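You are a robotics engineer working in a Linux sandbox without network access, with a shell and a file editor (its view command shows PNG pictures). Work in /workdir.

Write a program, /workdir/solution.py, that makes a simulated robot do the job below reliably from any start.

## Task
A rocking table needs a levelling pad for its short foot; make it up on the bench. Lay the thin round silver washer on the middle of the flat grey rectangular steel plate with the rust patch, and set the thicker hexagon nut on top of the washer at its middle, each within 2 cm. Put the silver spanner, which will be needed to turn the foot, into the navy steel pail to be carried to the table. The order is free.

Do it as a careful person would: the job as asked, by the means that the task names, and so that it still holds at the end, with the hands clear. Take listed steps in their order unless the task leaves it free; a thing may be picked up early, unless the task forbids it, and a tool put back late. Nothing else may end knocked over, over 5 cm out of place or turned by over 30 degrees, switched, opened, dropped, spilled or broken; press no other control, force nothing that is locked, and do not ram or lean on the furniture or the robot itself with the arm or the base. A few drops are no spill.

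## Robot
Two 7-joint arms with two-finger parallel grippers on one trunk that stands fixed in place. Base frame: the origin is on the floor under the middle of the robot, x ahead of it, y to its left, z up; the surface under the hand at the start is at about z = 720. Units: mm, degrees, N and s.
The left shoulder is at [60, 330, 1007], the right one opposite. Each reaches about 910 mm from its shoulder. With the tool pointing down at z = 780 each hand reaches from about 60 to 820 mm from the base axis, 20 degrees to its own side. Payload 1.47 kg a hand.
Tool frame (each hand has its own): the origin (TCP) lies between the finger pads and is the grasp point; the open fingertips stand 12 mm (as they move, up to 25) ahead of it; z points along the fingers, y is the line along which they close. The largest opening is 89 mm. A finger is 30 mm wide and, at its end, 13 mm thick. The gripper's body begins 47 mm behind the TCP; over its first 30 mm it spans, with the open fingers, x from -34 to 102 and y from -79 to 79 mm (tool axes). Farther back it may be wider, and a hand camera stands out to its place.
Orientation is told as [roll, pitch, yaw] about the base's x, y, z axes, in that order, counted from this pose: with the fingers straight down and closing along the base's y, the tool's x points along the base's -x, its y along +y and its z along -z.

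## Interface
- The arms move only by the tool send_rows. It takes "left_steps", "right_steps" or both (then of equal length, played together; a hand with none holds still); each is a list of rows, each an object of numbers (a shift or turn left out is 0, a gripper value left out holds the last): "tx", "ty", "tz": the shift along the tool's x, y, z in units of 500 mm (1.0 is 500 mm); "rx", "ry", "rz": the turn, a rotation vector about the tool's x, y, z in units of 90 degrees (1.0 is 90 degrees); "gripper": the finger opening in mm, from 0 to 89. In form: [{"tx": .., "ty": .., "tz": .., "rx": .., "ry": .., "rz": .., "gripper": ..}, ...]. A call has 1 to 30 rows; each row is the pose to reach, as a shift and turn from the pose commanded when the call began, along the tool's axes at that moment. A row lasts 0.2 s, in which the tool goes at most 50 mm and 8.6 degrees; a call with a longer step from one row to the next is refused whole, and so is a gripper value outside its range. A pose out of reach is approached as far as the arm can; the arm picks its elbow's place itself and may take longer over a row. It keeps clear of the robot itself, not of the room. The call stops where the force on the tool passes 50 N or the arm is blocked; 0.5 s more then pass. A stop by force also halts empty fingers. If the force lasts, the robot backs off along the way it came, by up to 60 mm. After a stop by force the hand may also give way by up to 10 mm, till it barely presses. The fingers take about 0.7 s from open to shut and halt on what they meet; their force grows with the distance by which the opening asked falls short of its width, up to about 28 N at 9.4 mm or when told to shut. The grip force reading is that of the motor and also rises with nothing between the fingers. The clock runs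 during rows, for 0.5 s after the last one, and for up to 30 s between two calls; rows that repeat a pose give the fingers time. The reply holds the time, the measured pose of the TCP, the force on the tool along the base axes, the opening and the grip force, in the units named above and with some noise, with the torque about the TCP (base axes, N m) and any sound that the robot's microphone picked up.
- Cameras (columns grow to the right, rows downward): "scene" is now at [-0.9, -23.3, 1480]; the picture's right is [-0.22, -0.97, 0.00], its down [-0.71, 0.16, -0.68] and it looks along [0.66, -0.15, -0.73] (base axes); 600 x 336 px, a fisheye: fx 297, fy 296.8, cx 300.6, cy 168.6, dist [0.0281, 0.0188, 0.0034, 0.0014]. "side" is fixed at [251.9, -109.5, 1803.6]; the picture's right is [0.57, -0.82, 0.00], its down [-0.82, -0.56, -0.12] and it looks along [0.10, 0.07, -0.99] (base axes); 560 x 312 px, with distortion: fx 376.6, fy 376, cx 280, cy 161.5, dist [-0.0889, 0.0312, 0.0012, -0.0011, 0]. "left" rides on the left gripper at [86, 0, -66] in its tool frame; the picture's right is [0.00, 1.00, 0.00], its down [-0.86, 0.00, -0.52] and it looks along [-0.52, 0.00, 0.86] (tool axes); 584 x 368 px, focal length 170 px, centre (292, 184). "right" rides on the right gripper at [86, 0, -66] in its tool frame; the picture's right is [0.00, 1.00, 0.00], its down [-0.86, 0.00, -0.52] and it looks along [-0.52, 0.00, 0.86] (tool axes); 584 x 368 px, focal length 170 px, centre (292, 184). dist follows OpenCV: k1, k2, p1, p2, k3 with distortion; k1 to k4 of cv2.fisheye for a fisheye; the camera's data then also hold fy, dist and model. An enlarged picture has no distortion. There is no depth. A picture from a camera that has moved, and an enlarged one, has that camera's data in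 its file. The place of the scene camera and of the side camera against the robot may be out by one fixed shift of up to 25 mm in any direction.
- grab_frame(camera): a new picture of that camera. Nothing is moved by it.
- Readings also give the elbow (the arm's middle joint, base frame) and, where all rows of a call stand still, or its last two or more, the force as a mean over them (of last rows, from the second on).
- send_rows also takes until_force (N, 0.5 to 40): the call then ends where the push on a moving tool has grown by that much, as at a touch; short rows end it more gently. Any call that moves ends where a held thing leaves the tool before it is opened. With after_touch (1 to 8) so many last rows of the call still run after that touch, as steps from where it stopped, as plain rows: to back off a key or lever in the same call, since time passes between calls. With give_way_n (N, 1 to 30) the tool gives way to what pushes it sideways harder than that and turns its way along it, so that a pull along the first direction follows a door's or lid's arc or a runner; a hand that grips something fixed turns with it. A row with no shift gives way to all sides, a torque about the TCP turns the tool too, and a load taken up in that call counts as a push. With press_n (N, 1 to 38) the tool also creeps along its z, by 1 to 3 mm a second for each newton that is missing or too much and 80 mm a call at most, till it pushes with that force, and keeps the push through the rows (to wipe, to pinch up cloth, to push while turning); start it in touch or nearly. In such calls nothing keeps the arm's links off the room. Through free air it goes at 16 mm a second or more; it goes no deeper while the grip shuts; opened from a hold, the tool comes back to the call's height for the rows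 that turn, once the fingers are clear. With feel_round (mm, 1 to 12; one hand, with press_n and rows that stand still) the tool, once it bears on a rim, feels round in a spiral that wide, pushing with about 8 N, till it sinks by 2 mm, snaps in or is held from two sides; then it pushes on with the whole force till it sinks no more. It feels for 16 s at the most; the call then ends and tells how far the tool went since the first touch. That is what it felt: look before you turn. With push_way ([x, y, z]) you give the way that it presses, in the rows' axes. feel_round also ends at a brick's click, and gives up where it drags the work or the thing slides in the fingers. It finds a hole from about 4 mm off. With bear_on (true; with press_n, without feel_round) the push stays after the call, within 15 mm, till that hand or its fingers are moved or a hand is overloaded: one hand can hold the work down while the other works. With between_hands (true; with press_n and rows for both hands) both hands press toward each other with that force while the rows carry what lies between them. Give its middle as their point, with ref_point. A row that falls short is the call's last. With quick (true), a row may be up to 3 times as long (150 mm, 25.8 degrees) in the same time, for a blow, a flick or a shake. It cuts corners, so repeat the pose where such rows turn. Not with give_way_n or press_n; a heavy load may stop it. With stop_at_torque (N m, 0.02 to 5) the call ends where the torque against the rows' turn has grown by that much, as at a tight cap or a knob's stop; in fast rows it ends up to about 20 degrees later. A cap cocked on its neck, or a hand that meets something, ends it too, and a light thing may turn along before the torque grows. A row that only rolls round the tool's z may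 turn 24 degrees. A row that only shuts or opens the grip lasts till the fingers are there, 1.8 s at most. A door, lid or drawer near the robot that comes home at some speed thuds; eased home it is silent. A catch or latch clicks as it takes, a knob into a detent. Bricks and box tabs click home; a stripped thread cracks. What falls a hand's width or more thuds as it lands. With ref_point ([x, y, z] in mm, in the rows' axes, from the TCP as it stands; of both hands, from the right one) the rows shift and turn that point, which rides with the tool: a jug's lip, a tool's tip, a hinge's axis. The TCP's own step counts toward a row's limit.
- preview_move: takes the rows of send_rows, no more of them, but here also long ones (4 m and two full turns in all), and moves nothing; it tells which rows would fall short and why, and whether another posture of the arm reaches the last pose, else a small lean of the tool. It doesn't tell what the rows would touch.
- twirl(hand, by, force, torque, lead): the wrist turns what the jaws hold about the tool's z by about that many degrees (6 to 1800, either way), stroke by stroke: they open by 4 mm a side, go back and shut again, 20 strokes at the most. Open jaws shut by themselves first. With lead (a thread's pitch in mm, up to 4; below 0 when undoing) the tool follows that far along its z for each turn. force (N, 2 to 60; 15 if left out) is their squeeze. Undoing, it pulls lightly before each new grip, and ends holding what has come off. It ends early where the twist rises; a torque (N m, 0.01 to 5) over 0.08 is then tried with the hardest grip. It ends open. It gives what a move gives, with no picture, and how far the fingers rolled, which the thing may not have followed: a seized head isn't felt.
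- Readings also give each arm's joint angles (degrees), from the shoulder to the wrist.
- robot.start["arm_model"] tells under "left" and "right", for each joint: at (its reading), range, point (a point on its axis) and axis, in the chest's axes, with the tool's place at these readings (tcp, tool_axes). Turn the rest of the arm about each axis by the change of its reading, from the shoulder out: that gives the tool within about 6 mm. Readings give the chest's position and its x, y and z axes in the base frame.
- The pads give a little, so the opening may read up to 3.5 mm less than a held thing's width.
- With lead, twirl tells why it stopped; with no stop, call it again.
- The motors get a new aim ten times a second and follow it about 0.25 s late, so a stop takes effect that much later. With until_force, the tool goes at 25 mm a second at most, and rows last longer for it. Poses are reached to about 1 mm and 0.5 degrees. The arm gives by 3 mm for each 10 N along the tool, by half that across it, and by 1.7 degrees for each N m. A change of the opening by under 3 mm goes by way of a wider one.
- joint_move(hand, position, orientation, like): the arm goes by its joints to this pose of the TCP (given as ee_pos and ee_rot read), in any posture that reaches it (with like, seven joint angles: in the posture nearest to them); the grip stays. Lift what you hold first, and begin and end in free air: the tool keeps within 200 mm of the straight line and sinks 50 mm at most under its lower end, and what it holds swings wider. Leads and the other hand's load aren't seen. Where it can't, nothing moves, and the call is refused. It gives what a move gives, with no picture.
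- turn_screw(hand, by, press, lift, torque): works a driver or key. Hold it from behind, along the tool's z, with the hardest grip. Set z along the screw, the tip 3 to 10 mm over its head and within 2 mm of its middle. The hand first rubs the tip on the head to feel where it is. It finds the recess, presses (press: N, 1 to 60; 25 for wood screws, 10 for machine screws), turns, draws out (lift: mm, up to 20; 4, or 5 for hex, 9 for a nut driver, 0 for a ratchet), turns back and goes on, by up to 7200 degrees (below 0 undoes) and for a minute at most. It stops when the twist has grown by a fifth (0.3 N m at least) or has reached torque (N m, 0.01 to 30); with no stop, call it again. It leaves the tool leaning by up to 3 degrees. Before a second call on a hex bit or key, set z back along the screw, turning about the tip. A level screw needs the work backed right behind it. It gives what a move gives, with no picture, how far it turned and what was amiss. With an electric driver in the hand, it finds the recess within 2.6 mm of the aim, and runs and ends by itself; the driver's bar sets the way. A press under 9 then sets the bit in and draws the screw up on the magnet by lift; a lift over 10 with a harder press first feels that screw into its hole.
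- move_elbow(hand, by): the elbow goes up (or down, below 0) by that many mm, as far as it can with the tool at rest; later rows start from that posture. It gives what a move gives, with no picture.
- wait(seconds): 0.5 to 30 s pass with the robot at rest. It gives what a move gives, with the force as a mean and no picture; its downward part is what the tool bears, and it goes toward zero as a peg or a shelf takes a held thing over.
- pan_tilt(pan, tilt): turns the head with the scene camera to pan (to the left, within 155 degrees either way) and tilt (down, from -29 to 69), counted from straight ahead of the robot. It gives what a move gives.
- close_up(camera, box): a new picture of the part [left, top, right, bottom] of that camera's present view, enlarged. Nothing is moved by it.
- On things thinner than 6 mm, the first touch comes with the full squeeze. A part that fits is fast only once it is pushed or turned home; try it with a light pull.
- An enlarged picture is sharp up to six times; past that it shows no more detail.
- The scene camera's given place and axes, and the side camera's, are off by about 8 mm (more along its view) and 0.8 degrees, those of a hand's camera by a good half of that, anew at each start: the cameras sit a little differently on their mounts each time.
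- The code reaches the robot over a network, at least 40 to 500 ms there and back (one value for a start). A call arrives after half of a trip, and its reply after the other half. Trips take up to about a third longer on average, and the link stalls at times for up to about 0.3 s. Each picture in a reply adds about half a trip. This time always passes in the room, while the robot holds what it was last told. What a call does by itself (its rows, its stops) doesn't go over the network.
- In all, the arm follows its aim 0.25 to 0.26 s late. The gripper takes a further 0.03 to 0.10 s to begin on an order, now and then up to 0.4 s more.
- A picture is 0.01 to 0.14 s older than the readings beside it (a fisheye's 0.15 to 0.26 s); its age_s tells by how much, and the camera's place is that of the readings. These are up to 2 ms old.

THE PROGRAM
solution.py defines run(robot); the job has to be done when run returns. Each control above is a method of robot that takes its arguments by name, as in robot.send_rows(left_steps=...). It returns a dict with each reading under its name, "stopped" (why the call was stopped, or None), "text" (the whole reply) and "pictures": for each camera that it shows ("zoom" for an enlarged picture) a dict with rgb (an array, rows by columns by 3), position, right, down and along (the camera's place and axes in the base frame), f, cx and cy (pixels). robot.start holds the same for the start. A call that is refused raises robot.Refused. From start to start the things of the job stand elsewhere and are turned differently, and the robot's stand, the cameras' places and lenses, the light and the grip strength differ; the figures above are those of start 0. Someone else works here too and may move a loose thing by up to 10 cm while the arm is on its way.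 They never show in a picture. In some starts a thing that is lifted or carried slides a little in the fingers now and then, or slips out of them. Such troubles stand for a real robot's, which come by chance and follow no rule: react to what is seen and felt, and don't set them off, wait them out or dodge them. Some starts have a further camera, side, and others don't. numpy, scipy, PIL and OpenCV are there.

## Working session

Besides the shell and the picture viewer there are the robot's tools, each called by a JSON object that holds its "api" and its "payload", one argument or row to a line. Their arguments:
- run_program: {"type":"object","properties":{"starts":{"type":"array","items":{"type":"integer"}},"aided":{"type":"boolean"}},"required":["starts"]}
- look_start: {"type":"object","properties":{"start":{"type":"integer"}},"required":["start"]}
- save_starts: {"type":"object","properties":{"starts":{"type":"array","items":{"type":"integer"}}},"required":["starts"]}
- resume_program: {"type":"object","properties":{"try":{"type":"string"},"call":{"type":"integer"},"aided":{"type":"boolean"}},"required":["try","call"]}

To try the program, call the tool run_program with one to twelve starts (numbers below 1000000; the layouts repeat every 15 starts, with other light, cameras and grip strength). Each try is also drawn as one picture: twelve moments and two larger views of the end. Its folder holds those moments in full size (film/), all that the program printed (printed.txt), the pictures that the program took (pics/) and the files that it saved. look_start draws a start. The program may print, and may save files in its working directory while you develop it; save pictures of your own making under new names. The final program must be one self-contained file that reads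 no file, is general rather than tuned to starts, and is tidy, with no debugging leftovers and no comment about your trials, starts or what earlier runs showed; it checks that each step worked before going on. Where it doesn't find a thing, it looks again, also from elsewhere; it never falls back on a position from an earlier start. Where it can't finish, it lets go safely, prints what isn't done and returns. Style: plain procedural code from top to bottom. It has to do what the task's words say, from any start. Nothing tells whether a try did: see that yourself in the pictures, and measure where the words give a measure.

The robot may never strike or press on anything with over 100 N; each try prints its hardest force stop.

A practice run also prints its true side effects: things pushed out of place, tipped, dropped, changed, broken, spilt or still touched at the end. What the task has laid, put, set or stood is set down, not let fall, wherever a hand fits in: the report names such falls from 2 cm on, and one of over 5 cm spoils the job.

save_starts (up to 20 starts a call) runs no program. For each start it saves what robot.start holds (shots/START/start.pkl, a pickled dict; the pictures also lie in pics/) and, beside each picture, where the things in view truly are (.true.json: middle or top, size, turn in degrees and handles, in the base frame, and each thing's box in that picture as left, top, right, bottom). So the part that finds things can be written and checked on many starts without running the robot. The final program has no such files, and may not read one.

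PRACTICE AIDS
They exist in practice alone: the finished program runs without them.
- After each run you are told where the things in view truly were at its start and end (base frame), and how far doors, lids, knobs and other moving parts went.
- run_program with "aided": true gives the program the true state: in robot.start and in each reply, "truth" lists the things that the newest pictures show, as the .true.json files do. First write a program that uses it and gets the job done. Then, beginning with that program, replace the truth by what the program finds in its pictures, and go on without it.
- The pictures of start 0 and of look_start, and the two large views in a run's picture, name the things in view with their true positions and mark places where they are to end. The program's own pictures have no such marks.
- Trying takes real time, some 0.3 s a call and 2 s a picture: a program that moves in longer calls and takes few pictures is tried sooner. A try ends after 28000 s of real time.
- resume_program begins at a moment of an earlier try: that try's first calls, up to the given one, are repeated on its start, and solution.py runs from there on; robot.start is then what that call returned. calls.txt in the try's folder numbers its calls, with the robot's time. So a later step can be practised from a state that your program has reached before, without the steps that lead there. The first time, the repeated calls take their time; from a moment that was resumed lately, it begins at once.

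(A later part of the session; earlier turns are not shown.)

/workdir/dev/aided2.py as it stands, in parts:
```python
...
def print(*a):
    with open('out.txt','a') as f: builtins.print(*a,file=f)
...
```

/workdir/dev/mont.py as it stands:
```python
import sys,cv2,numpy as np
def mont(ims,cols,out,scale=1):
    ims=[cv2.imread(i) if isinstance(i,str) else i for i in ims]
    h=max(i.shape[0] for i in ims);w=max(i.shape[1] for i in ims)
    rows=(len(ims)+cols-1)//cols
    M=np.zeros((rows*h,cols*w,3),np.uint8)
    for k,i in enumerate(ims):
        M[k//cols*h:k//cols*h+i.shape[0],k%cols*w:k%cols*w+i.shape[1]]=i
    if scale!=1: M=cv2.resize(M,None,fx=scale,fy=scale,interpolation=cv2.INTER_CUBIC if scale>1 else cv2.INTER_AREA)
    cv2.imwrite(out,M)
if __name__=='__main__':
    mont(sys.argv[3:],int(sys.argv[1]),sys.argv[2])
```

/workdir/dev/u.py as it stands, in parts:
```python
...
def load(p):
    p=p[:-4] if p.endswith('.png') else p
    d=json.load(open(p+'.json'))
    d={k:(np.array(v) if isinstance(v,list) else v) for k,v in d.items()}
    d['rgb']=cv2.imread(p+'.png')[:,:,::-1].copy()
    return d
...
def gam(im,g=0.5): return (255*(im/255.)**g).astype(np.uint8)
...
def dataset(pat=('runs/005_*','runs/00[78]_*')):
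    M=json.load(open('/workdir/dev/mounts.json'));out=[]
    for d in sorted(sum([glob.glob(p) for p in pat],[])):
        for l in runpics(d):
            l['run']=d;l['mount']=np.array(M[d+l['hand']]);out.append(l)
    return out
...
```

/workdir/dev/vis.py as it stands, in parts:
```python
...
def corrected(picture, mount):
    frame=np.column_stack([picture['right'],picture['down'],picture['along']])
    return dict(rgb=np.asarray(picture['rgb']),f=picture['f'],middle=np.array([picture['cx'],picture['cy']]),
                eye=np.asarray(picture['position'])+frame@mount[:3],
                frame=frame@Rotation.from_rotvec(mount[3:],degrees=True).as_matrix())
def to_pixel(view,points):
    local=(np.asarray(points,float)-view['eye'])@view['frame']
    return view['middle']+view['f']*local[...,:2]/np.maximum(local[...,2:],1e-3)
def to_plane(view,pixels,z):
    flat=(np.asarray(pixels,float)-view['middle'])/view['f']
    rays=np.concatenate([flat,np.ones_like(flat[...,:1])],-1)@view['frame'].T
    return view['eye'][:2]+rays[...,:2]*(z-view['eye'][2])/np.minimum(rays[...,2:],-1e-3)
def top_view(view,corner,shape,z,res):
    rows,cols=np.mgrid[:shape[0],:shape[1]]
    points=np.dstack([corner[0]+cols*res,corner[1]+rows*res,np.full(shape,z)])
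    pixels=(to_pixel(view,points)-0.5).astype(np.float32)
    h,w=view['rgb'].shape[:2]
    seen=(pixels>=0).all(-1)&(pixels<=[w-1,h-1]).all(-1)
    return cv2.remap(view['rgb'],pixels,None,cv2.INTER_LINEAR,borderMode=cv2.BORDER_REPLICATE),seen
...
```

View /workdir/view/a.png

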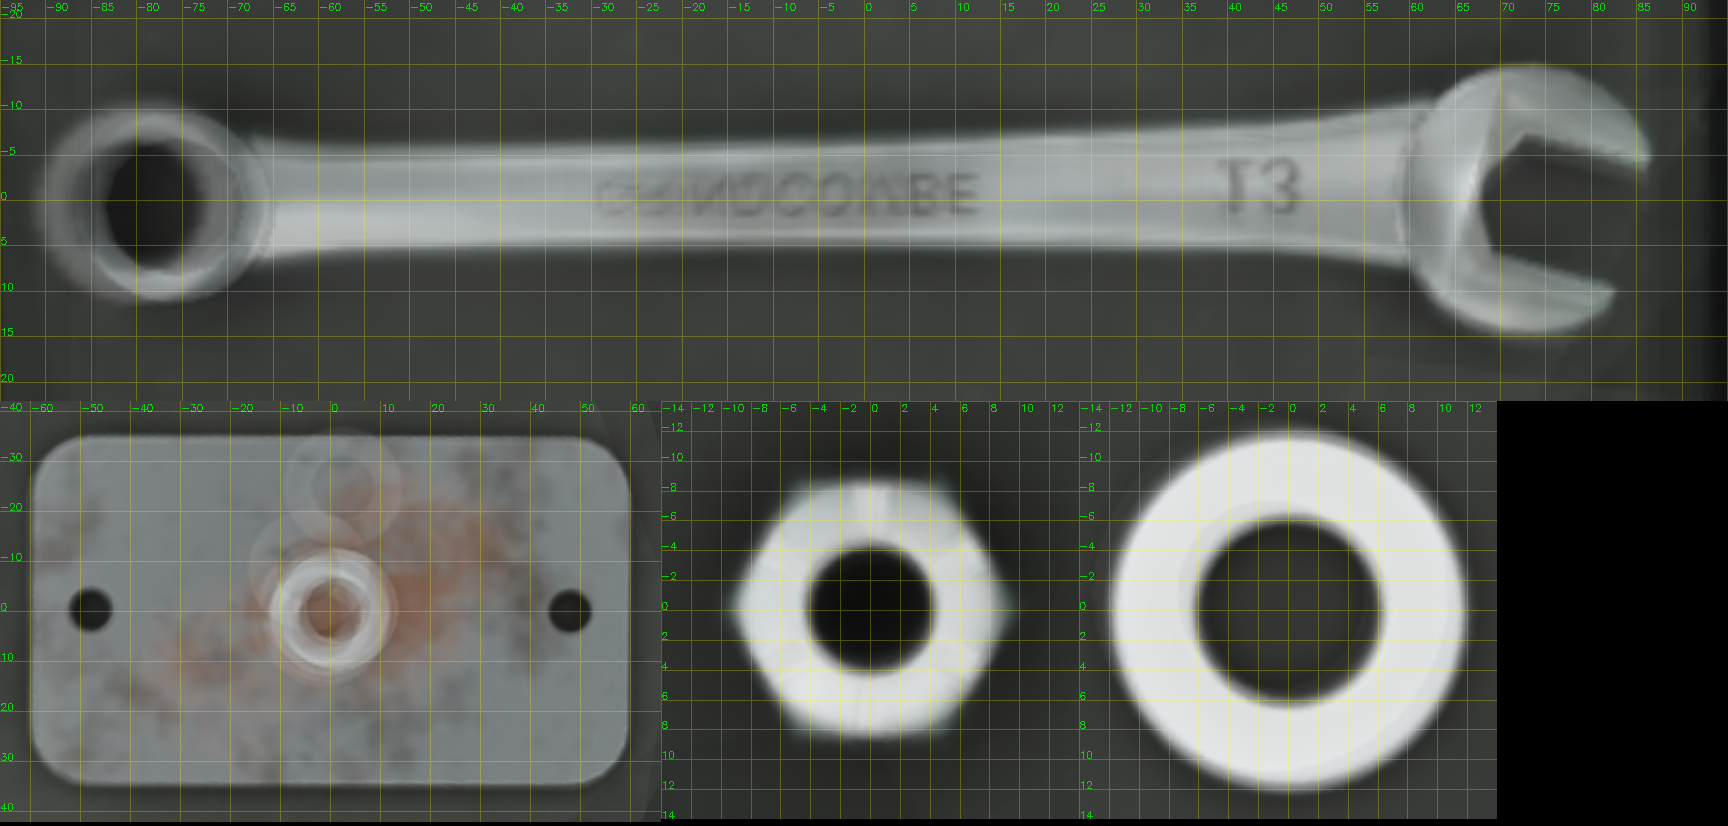

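```bash
cd /workdir; cat > dev/mat.py <<'E'
from vis import *
from scipy.ndimage import map_coordinates
def wrap(a): return (a+180)%360-180
def turn(angle):
    c,s=np.cos(np.radians(angle)),np.sin(np.radians(angle))
    return np.array([[c,-s],[s,c]])
def arc(x,y,radius,first=0,last=360,corners=49):
    a=np.radians(np.linspace(first,last,corners))
    return np.column_stack([x+radius*np.cos(a),y+radius*np.sin(a)])
def outline(spacing,*lines):
    """Points along polylines, with the direction of the line there."""
    out=[]
    for line in lines:
        line=np.asarray(line,float)
        way=np.r_[0,np.cumsum(np.linalg.norm(np.diff(line,axis=0),axis=1))]
        at=np.linspace(0,way[-1],int(way[-1]/spacing)+2)
        p=np.column_stack([np.interp(at,way,line[:,0]),np.interp(at,way,line[:,1])])
        d=np.diff(p,axis=0)
        out.append(np.column_stack([(p[1:]+p[:-1])/2,np.degrees(np.arctan2(d[:,1],d[:,0]))]))
    return np.vstack(out)
PLATE_EDGE=np.vstack([arc(49,24,11,0,90),arc(-49,24,11,90,180),arc(-49,-24,11,180,270),arc(49,-24,11,270,360),[(60,24)]])
SPANNER_EDGE=[(-66,-6),(-30,-5.8),(0,-6.2),(40,-8),(50,-9.2),(62,-11),(66,-13.3),(72,-14.8),(78,-13.8),(83,-10.5),(86.5,-4.5),(72.5,-7.2),(68.5,-3),(67.5,1),(69,5.8),(82.5,9.8),(79,13.2),(73,14.5),(67,13),(60,7.5),(50,6),(40,5.4),(-30,5),(-66,6)]
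SHAPES={
 'washer':dict(top=2.5,coarse=.7,fine=.25,angles=[0],parts=[outline(.6,arc(0,0,12)),outline(.6,arc(0,0,6.5))]),
 'nut':dict(top=7.5,coarse=.6,fine=.25,angles=range(0,60,15),parts=[outline(.6,arc(0,0,9.35,corners=7)),outline(.6,arc(0,0,4.3))]),
 'plate':dict(top=5,coarse=1.4,fine=.6,angles=range(0,180,4),parts=[outline(1.2,PLATE_EDGE,arc(48,0,4.3),arc(-48,0,4.3))]),
 'spanner':dict(top=5,coarse=1.3,fine=.6,angles=range(0,360,3),parts=[outline(1.2,SPANNER_EDGE,arc(-77.3,.5,10.3,35,325),arc(-77.3,.5,7))]),
 'pail':dict(top=147,coarse=1.5,fine=.7,angles=[0],parts=[outline(1.4,arc(0,0,91,corners=121)),outline(1.4,arc(0,0,97,corners=121))]),
}
EPS=.15
def edge_field(view,low,high,z,res):
    shape=tuple(np.ceil((high-low)/res).astype(int)[::-1]+1)
    rgb,seen=top_view(view,low,shape,z,res)
    shade=cv2.GaussianBlur(np.log(rgb.astype(np.float32)+12),(0,0),1.0)
    gx,gy=(cv2.Sobel(shade,cv2.CV_32F,*o,scale=1/8) for o in((1,0),(0,1)))
    field=np.dstack([(gy*gy-gx*gx).mean(2),(-2*gx*gy).mean(2)])
    return field*(seen/((gx*gx+gy*gy).mean(2)+(EPS/3.2)**2))[...,None].astype(np.float32)
def placed(part,angle):
    twice=np.radians(2*(part[:,2]+angle))
    return part[:,:2]@turn(angle).T,np.column_stack([np.cos(twice),np.sin(twice)])
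def extent(name): return max(np.hypot(p[:,0],p[:,1]).max() for p in SHAPES[name]['parts'])
def rough_matches(view,name,low,high,z,count):
    shape=SHAPES[name];res=shape['coarse'];half=int(extent(name)/res)+2
    field=edge_field(view,low-half*res,high+half*res,z,res)
    scores=[]
    for angle in shape['angles']:
        each=[]
        for part in shape['parts']:
            xy,way=placed(part,angle)
            cell=np.round(xy/res).astype(int)+half
            stencil=np.zeros((2*half+1,2*half+1,2),np.float32)
            np.add.at(stencil,(cell[:,1],cell[:,0]),way/len(way))
            each.append(cv2.matchTemplate(field,stencil,cv2.TM_CCORR))
        scores.append((np.mean(each,0)+np.min(each,0))/2)
    best,which=np.max(scores,0),np.argmax(scores,0)
    found=[]
    for _ in range(count):
        _,score,_,(c,r)=cv2.minMaxLoc(best)
        found.append((score,low+res*np.array([c,r]),shape['angles'][which[r,c]]))
        cv2.circle(best,(c,r),max(half//2,6),-1,-1)
    return found
def refined(view,name,xy,angle,z,detail=False):
    shape=SHAPES[name];res=shape['fine'];size=extent(name)
    low=xy-size-8
    field=edge_field(view,low,xy+size+8,z,res)
    grid=np.mgrid[-2:3,-2:3].reshape(2,-1).T
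    results=[]
    variants=[(1,0),(-1,0),(1,180),(-1,180)] if name=='spanner' else [(1,0)]
    for side,half_turn in variants:
        at,now=xy,angle+half_turn
        for step in(2.5*res,1.5*res,res,res/2):
            tried=[]
            for a in(now+np.arange(-2,3)*np.degrees(step/size)*(1.5 if name!='nut' else 1) if len(shape['angles'])>1 else [now]):
                each=[]
                for part in shape['parts']:
                    pts,way=placed(part*[1,side,side],a)
                    cells=((at+grid[:,None]*step+pts-low)/res).astype(np.float32)
                    each.append((cv2.remap(field,cells,None,cv2.INTER_LINEAR)*way).sum(2).mean(1))
                s=(np.mean(each,0)+np.min(each,0))/2
                tried.append((s.max(),at+grid[s.argmax()]*step,a,[e[s.argmax()] for e in each]))
            score,at,now,each=max(tried,key=lambda t:t[0])
        results.append((score,at,now,each))
    return max(results,key=lambda t:t[0])
def footprint(view,z):
    h,w=view['rgb'].shape[:2]
    c=to_plane(view,[(0,0),(w,0),(0,h),(w,h)],z)
    return np.maximum(c.min(0),[100,-650]),np.minimum(c.max(0),[850,650])
E
cat > dev/ev.py <<'E'
import sys,time;sys.path.insert(0,'/workdir/dev')
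from u import *;from mat import *
import mat
D=dataset()
name=sys.argv[1];tags=sys.argv[2].split(',')
if len(sys.argv)>3: mat.EPS=float(sys.argv[3])
SYM=dict(nut=60,plate=180,spanner=360)
for tag in tags:
    rows=[];fp=[];t0=time.time()
    for l in D:
        if l['tag']!=tag: continue
        t=l['truth'][name];v=corrected(load(l['file']),l['mount'])
        z=t['centre'][2]-dict(washer=1.2,nut=4,plate=2.4,spanner=4,pail=75)[name]+SHAPES[name]['top']
        low,high=footprint(v,z)
        if (high<=low).any(): continue
        uv=to_pixel(v,[*t['centre'][:2],z]);vis=(uv>25).all() and (uv<[559,343]).all()
        got=None
        for s,xy,a in rough_matches(v,name,low,high,z,3):
            s2,p,a2,each=refined(v,name,xy,a,z)
            e=np.linalg.norm(p-t['centre'][:2])
            if e<5:
                if got is None: got=(s,s2,e,abs((a2-t['yaw']+SYM[name]/2)%SYM[name]-SYM[name]/2) if name in SYM else 0,l['file'][5:],np.round(each,2))
            elif e>extent(name): fp.append((round(s2,2),round(s,2),np.round(p).tolist(),l['file'][5:]))
        if got and vis: rows.append(got)
        elif vis: print('  MISS',l['file'])
    if rows:
        A=np.array([r[:4] for r in rows])
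        print(name,tag,len(rows),'rough',np.percentile(A[:,0],[0,10,50]).round(2),'fine',np.percentile(A[:,1],[0,10,50]).round(2),'err',A[:,2].mean().round(2),A[:,2].max().round(2),'ang',A[:,3].max().round(1),'t',round(time.time()-t0),'worst',min(rows,key=lambda r:r[1])[4:])
    print('    FP',[(float(a),float(b),c,d) for a,b,c,d in sorted(fp)[::-1][:2]])
E
(python3 dev/ev.py washer tile,washer_high,washer_low,washer_placed,washer_placed_high,washer_target,nut_placed,nut_placed_high,washer_held; python3 dev/ev.py pail survey,pail_high,spanner_over) > /tmp/a.txt & (python3 dev/ev.py nut tile,nut_high,nut_low,nut_grip,nut_held,nut_placed,nut_placed_high;  python3 dev/ev.py plate tile,survey,plate_target,nut_placed_high; python3 dev/ev.py spanner survey,spanner_high,spanner_low,pail_done,spanner_over) ; wait; cat /tmp/a.txt
```

```text
nut tile 30 rough [0.63 0.73 0.83] fine [0.43 0.59 0.74] err 1.0 2.54 ang 4.8 t 150 worst ('007_start3/pics/011_zoom.png', array([0.43, 0.43]))
    FP [(0.49, 0.51, [661.0, -179.0], '007_start1/pics/011_zoom.png'), (0.48, 0.58, [360.0, -182.0], '008_start8/pics/004_zoom.png')]
nut nut_high 16 rough [0.87 0.88 0.9 ] fine [0.81 0.85 0.88] err 0.5 1.23 ang 1.6 t 4 worst ('007_start2/pics/068_zoom.png', array([0.75, 0.98]))
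    FP [(0.23, 0.26, [214.0, -105.0], '008_start11/pics/069_zoom.png'), (0.23, 0.25, [301.0, 29.0], '008_start13/pics/068_zoom.png')]
nut nut_low 16 rough [0.83 0.84 0.86] fine [0.7  0.7  0.81] err 0.54 1.02 ang 24.4 t 3 worst ('008_start8/pics/055_zoom.png', array([0.61, 0.96]))
    FP [(0.21, 0.26, [204.0, 43.0], '008_start11/pics/054_zoom.png'), (0.2, 0.28, [301.0, 29.0], '008_start13/pics/071_zoom.png')]
nut nut_grip 15 rough [0.38 0.4  0.78] fine [0.41 0.47 0.68] err 0.75 1.64 ang 29.3 t 2 worst ('007_start1/pics/066_zoom.png', array([0.41, 0.41]))
    FP [(0.34, 0.45, [242.0, 108.0], '007_start7/pics/076_zoom.png'), (0.34, 0.37, [209.0, -98.0], '008_start11/pics/077_zoom.png')]
nut nut_held 30 rough [0.37 0.48 0.82] fine [0.35 0.46 0.68] err 0.92 2.76 ang 30.0 t 5 worst ('007_start2/pics/077_zoom.png', array([0.34, 0.38]))
    FP [(0.34, 0.39, [306.0, 97.0], '008_start9/pics/058_zoom.png'), (0.33, 0.35, [379.0, 6.0], '008_start11/pics/083_zoom.png')]
nut nut_placed 15 rough [0.62 0.64 0.71] fine [0.55 0.57 0.64] err 0.58 1.33 ang 29.1 t 8 worst ('007_start3/pics/072_zoom.png', array([0.42, 0.95]))
    FP [(0.3, 0.33, [448.0, 0.0], '008_start8/pics/072_zoom.png'), (0.27, 0.25, [437.0, 165.0], '007_start3/pics/072_zoom.png')]
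nut nut_placed_high 15 rough [0.51 0.52 0.57] fine [0.49 0.5  0.54] err 0.56 1.1 ang 29.6 t 7 worst ('008_start11/pics/091_zoom.png', array([0.33, 0.95]))
    FP [(0.39, 0.59, [492.0, -38.0], '008_start9/pics/070_zoom.png'), (0.38, 0.31, [496.0, -35.0], '008_start9/pics/070_zoom.png')]
  MISS runs/007_start2/pics/013_zoom.png
plate tile 31 rough [0.57 0.63 0.77] fine [0.56 0.67 0.78] err 1.2 3.44 ang 0.6 t 142 worst ('008_start14/pics/007_zoom.png', array([0.56]))
    FP [(0.36, 0.42, [645.0, 119.0], '008_start14/pics/013_zoom.png'), (0.36, 0.38, [274.0, 341.0], '007_start3/pics/005_zoom.png')]
  MISS runs/007_start2/pics/009_right.png
plate survey 29 rough [0.4  0.44 0.59] fine [0.23 0.31 0.46] err 1.17 3.35 ang 0.8 t 189 worst ('007_start3/pics/009_right.png', array([0.23]))
    FP [(0.38, 0.54, [772.0, 252.0], '008_start12/pics/003_left.png'), (0.36, 0.51, [825.0, 249.0], '008_start10/pics/003_left.png')]
plate plate_target 22 rough [0.66 0.71 0.82] fine [0.7  0.74 0.84] err 0.42 0.89 ang 0.6 t 17 worst ('007_start5/pics/037_zoom.png', array([0.7]))
    FP [(0.36, 0.39, [468.0, 53.0], '007_start2/pics/054_zoom.png'), (0.33, 0.38, [376.0, 100.0], '008_start14/pics/036_zoom.png')]
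plate nut_placed_high 13 rough [0.5  0.87 0.9 ] fine [0.57 0.92 0.94] err 0.55 0.97 ang 0.6 t 12 worst ('008_start10/pics/080_zoom.png', array([0.57]))
    FP [(0.28, 0.29, [232.0, 137.0], '007_start1/pics/080_zoom.png'), (0.25, 0.26, [200.0, 132.0], '007_start1/pics/080_zoom.png')]
Still running in the background as job /tmp/bash_jobs.1000/4f255e574be4 (pid 1838).
```

```bash
tail -n +25 /tmp/bash_jobs.1000/4f255e574be4/stdout | cut -c1-220; cat /tmp/bash_jobs.1000/4f255e574be4/stderr | tail -5
```

```text
  MISS runs/007_start2/pics/003_left.png
  MISS runs/007_start4/pics/003_left.png
  MISS runs/008_start9/pics/008_right.png
spanner survey 27 rough [0.62 0.66 0.78] fine [0.54 0.57 0.69] err 1.53 3.22 ang 1.2 t 402 worst ('007_start6/pics/008_right.png', array([0.54]))
    FP [(0.57, 0.63, [165.0, -353.0], '007_start2/pics/009_right.png'), (0.57, 0.62, [166.0, -353.0], '008_start13/pics/009_right.png')]
spanner spanner_high 16 rough [0.76 0.8  0.85] fine [0.82 0.85 0.89] err 0.71 1.44 ang 0.7 t 52 worst ('008_start8/pics/089_zoom.png', array([0.82]))
    FP [(0.32, 0.38, [192.0, -135.0], '008_start13/pics/106_zoom.png'), (0.31, 0.42, [163.0, -129.0], '007_start3/pics/090_zoom.png')]
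spanner spanner_low 16 rough [0.77 0.8  0.84] fine [0.75 0.81 0.86] err 1.22 3.17 ang 0.7 t 42 worst ('007_start3/pics/092_zoom.png', array([0.75]))
    FP [(0.42, 0.5, [216.0, -218.0], '008_start8/pics/091_zoom.png'), (0.41, 0.51, [216.0, -287.0], '005_start0/pics/099_zoom.png')]
spanner pail_done 14 rough [0.66 0.68 0.78] fine [0.74 0.75 0.82] err 0.97 2.8 ang 0.8 t 86 worst ('008_start12/pics/126_zoom.png', array([0.74]))
    FP [(0.49, 0.56, [706.0, -396.0], '008_start13/pics/127_zoom.png'), (0.47, 0.54, [755.0, -395.0], '008_start10/pics/117_zoom.png')]
spanner spanner_over 15 rough [0.52 0.56 0.59] fine [0.52 0.57 0.6 ] err 1.09 1.94 ang 1.2 t 36 worst ('008_start8/pics/102_zoom.png', array([0.52]))
    FP [(0.4, 0.52, [651.0, -513.0], '007_start1/pics/108_zoom.png'), (0.35, 0.48, [674.0, -420.0], '007_start1/pics/108_zoom.png')]
washer tile 30 rough [0.88 0.91 0.93] fine [0.62 0.67 0.74] err 1.24 3.71 ang 0.0 t 49 worst ('007_start2/pics/013_zoom.png', array([0.74, 0.58]))
    FP [(0.7, 0.87, [497.0, -44.0], '008_start9/pics/006_zoom.png'), (0.58, 0.79, [362.0, -185.0], '008_start8/pics/006_zoom.png')]
washer washer_high 22 rough [0.98 0.98 0.98] fine [0.95 0.95 0.96] err 0.51 1.57 ang 0.0 t 5 worst ('008_start8/pics/024_zoom.png', array([0.98, 0.94]))
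    FP [(0.37, 0.55, [346.0, 58.0], '008_start9/pics/024_zoom.png'), (0.35, 0.49, [271.0, 44.0], '008_start14/pics/025_zoom.png')]
washer washer_low 25 rough [0.75 0.98 0.98] fine [0.74 0.96 0.97] err 0.69 4.32 ang 0.0 t 3 worst ('007_start6/pics/028_zoom.png', array([0.67, 0.94]))
    FP [(0.3, 0.47, [388.0, 184.0], '008_start10/pics/027_zoom.png'), (0.22, 0.42, [382.0, 186.0], '008_start10/pics/027_zoom.png')]
washer washer_placed 12 rough [0.89 0.9  0.94] fine [0.8  0.82 0.88] err 0.63 1.15 ang 0.0 t 4 worst ('008_start9/pics/043_zoom.png', array([0.87, 0.78]))
    FP [(0.3, 0.42, [309.0, 35.0], '007_start6/pics/047_zoom.png'), (0.24, 0.32, [322.0, 176.0], '007_start3/pics/046_zoom.png')]
washer washer_placed_high 12 rough [0.93 0.93 0.94] fine [0.85 0.86 0.88] err 0.5 1.04 ang 0.0 t 3 worst ('008_start8/pics/049_zoom.png', array([0.88, 0.84]))
    FP [(0.45, 0.69, [492.0, -40.0], '008_start9/pics/045_zoom.png'), (0.3, 0.37, [306.0, 36.0], '007_start6/pics/049_zoom.png')]
washer washer_target 16 rough [0.89 0.91 0.95] fine [0.87 0.9  0.94] err 0.55 1.06 ang 0.0 t 2 worst ('007_start7/pics/080_zoom.png', array([0.88, 0.86]))
    FP [(0.2, 0.23, [494.0, 59.0], '007_start4/pics/065_zoom.png'), (0.15, 0.27, [425.0, 101.0], '007_start5/pics/063_zoom.png')]
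washer nut_placed 15 rough [0.29 0.31 0.59] fine [0.17 0.27 0.4 ] err 2.13 4.69 ang 0.0 t 9 worst ('008_start12/pics/087_zoom.png', array([0.23, 0.15]))
    FP [(0.22, 0.34, [316.0, 105.0], '008_start14/pics/068_zoom.png'), (0.21, 0.29, [469.0, -52.0], '007_start4/pics/072_zoom.png')]
washer nut_placed_high 15 rough [0.51 0.52 0.54] fine [0.31 0.34 0.38] err 1.11 2.37 ang 0.0 t 5 worst ('008_start13/pics/091_zoom.png', array([0.29, 0.36]))
    FP [(0.34, 0.56, [492.0, -42.0], '008_start9/pics/070_zoom.png'), (0.16, 0.23, [234.0, 186.0], '007_start1/pics/080_zoom.png')]
washer washer_held 33 rough [0.65 0.86 0.97] fine [0.54 0.79 0.93] err 0.75 1.69 ang 0.0 t 6 worst ('007_start7/pics/056_zoom.png', array([0.53, 0.57]))
    FP [(0.31, 0.46, [361.0, 63.0], '007_start2/pics/038_zoom.png'), (0.3, 0.49, [229.0, 52.0], '007_start7/pics/036_zoom.png')]
  MISS runs/005_start0/pics/003_left.png
  MISS runs/007_start1/pics/003_left.png
  MISS runs/007_start1/pics/008_right.png
  MISS runs/007_start7/pics/009_right.png
  MISS runs/008_start8/pics/003_left.png
  MISS runs/008_start8/pics/008_right.png
  MISS runs/008_start9/pics/003_left.png
pail survey 23 rough [0.41 0.58 0.8 ] fine [0.33 0.47 0.65] err 2.76 4.88 ang 0.0 t 19 worst ('007_start7/pics/003_left.png', array([0.33, 0.33]))
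    FP [(0.23, 0.28, [541.0, -461.0], '008_start12/pics/008_right.png'), (0.22, 0.3, [541.0, -434.0], '007_start3/pics/009_right.png')]
pail pail_high 16 rough [0.62 0.65 0.68] fine [0.49 0.49 0.5 ] err 3.02 4.69 ang 0.0 t 4 worst ('005_start0/pics/095_zoom.png', array([0.45, 0.59]))
    FP [(0.2, 0.23, [701.0, -348.0], '007_start6/pics/087_zoom.png'), (0.19, 0.23, [770.0, -362.0], '008_start9/pics/083_zoom.png')]
pail spanner_over 15 rough [0.32 0.55 0.6 ] fine [0.3  0.41 0.43] err 2.18 3.71 ang 0.0 t 3 worst ('007_start1/pics/108_zoom.png', array([0.38, 0.27]))
    FP [(0.19, 0.21, [787.0, -377.0], '008_start10/pics/108_zoom.png'), (0.19, 0.2, [731.0, -372.0], '008_start13/pics/118_zoom.png')]
```

```bash
cd /workdir; python3 - <<'E'
import sys;sys.path.insert(0,'dev')
from u import *;from vis import *
D=dataset()
V=lambda l:corrected(load(l['file']),l['mount'])
ims=[]
for tag in('pail_high','spanner_over'):
    out=[]
    for l in D:
        if l['tag']!=tag: continue
        v=V(l);c=l['truth']['pail']['centre']
        a=np.radians(np.arange(0,360,.5)+l['rot'][2]+180);r=np.arange(82,106,.2)
        P=np.dstack([c[0]+r[:,None]*np.cos(a),c[1]+r[:,None]*np.sin(a),np.full((len(r),len(a)),868.)])
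        out.append(cv2.remap(v['rgb'],(to_pixel(v,P)-.5).astype(np.float32),None,cv2.INTER_LINEAR))
    m=np.mean(out,0)
    for col in(0,90,180,270,360,450,540):
        p=np.log(m[:,col:col+20].mean((1,2))+12);g=np.gradient(p)
        print(tag,col/2,r[g.argmax()].round(1),g.max().round(2),r[g.argmin()].round(1),g.min().round(2))
    ims+=[gam(m.astype(np.uint8),.6)[:,:,::-1],gam(out[3],.6)[:,:,::-1]]
A=np.vstack(ims)
B=[cv2.resize(cv2.imread(l['file'])[60:310,170:420],(160,160)) for l in D if l['tag']=='nut_held'][::2][:15]+[cv2.resize(cv2.imread(l['file'])[60:310,170:420],(160,160)) for l in D if l['tag']=='washer_held' and l['width']>20][::5][:3]
mont(B,6,'view/b.png');B=cv2.imread('view/b.png')
cv2.imwrite('view/a.png',np.hstack([A,B]))
E
```

```text
pail_high 0.0 84.0 0.0 91.6 -0.05
pail_high 45.0 92.0 0.1 99.4 -0.04
pail_high 90.0 92.2 0.13 99.4 -0.03
pail_high 135.0 92.2 0.12 100.0 -0.03
pail_high 180.0 92.2 0.1 99.8 -0.05
pail_high 225.0 92.0 0.13 99.4 -0.04
pail_high 270.0 92.2 0.16 99.0 -0.08
spanner_over 0.0 94.4 0.07 94.0 -0.09
spanner_over 45.0 92.0 0.17 94.4 -0.03
spanner_over 90.0 91.6 0.12 100.2 -0.01
spanner_over 135.0 92.2 0.1 100.6 -0.05
spanner_over 180.0 97.8 0.03 99.2 -0.07
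spanner_over 225.0 91.8 0.09 100.4 -0.04
spanner_over 270.0 92.0 0.12 99.8 -0.06
```

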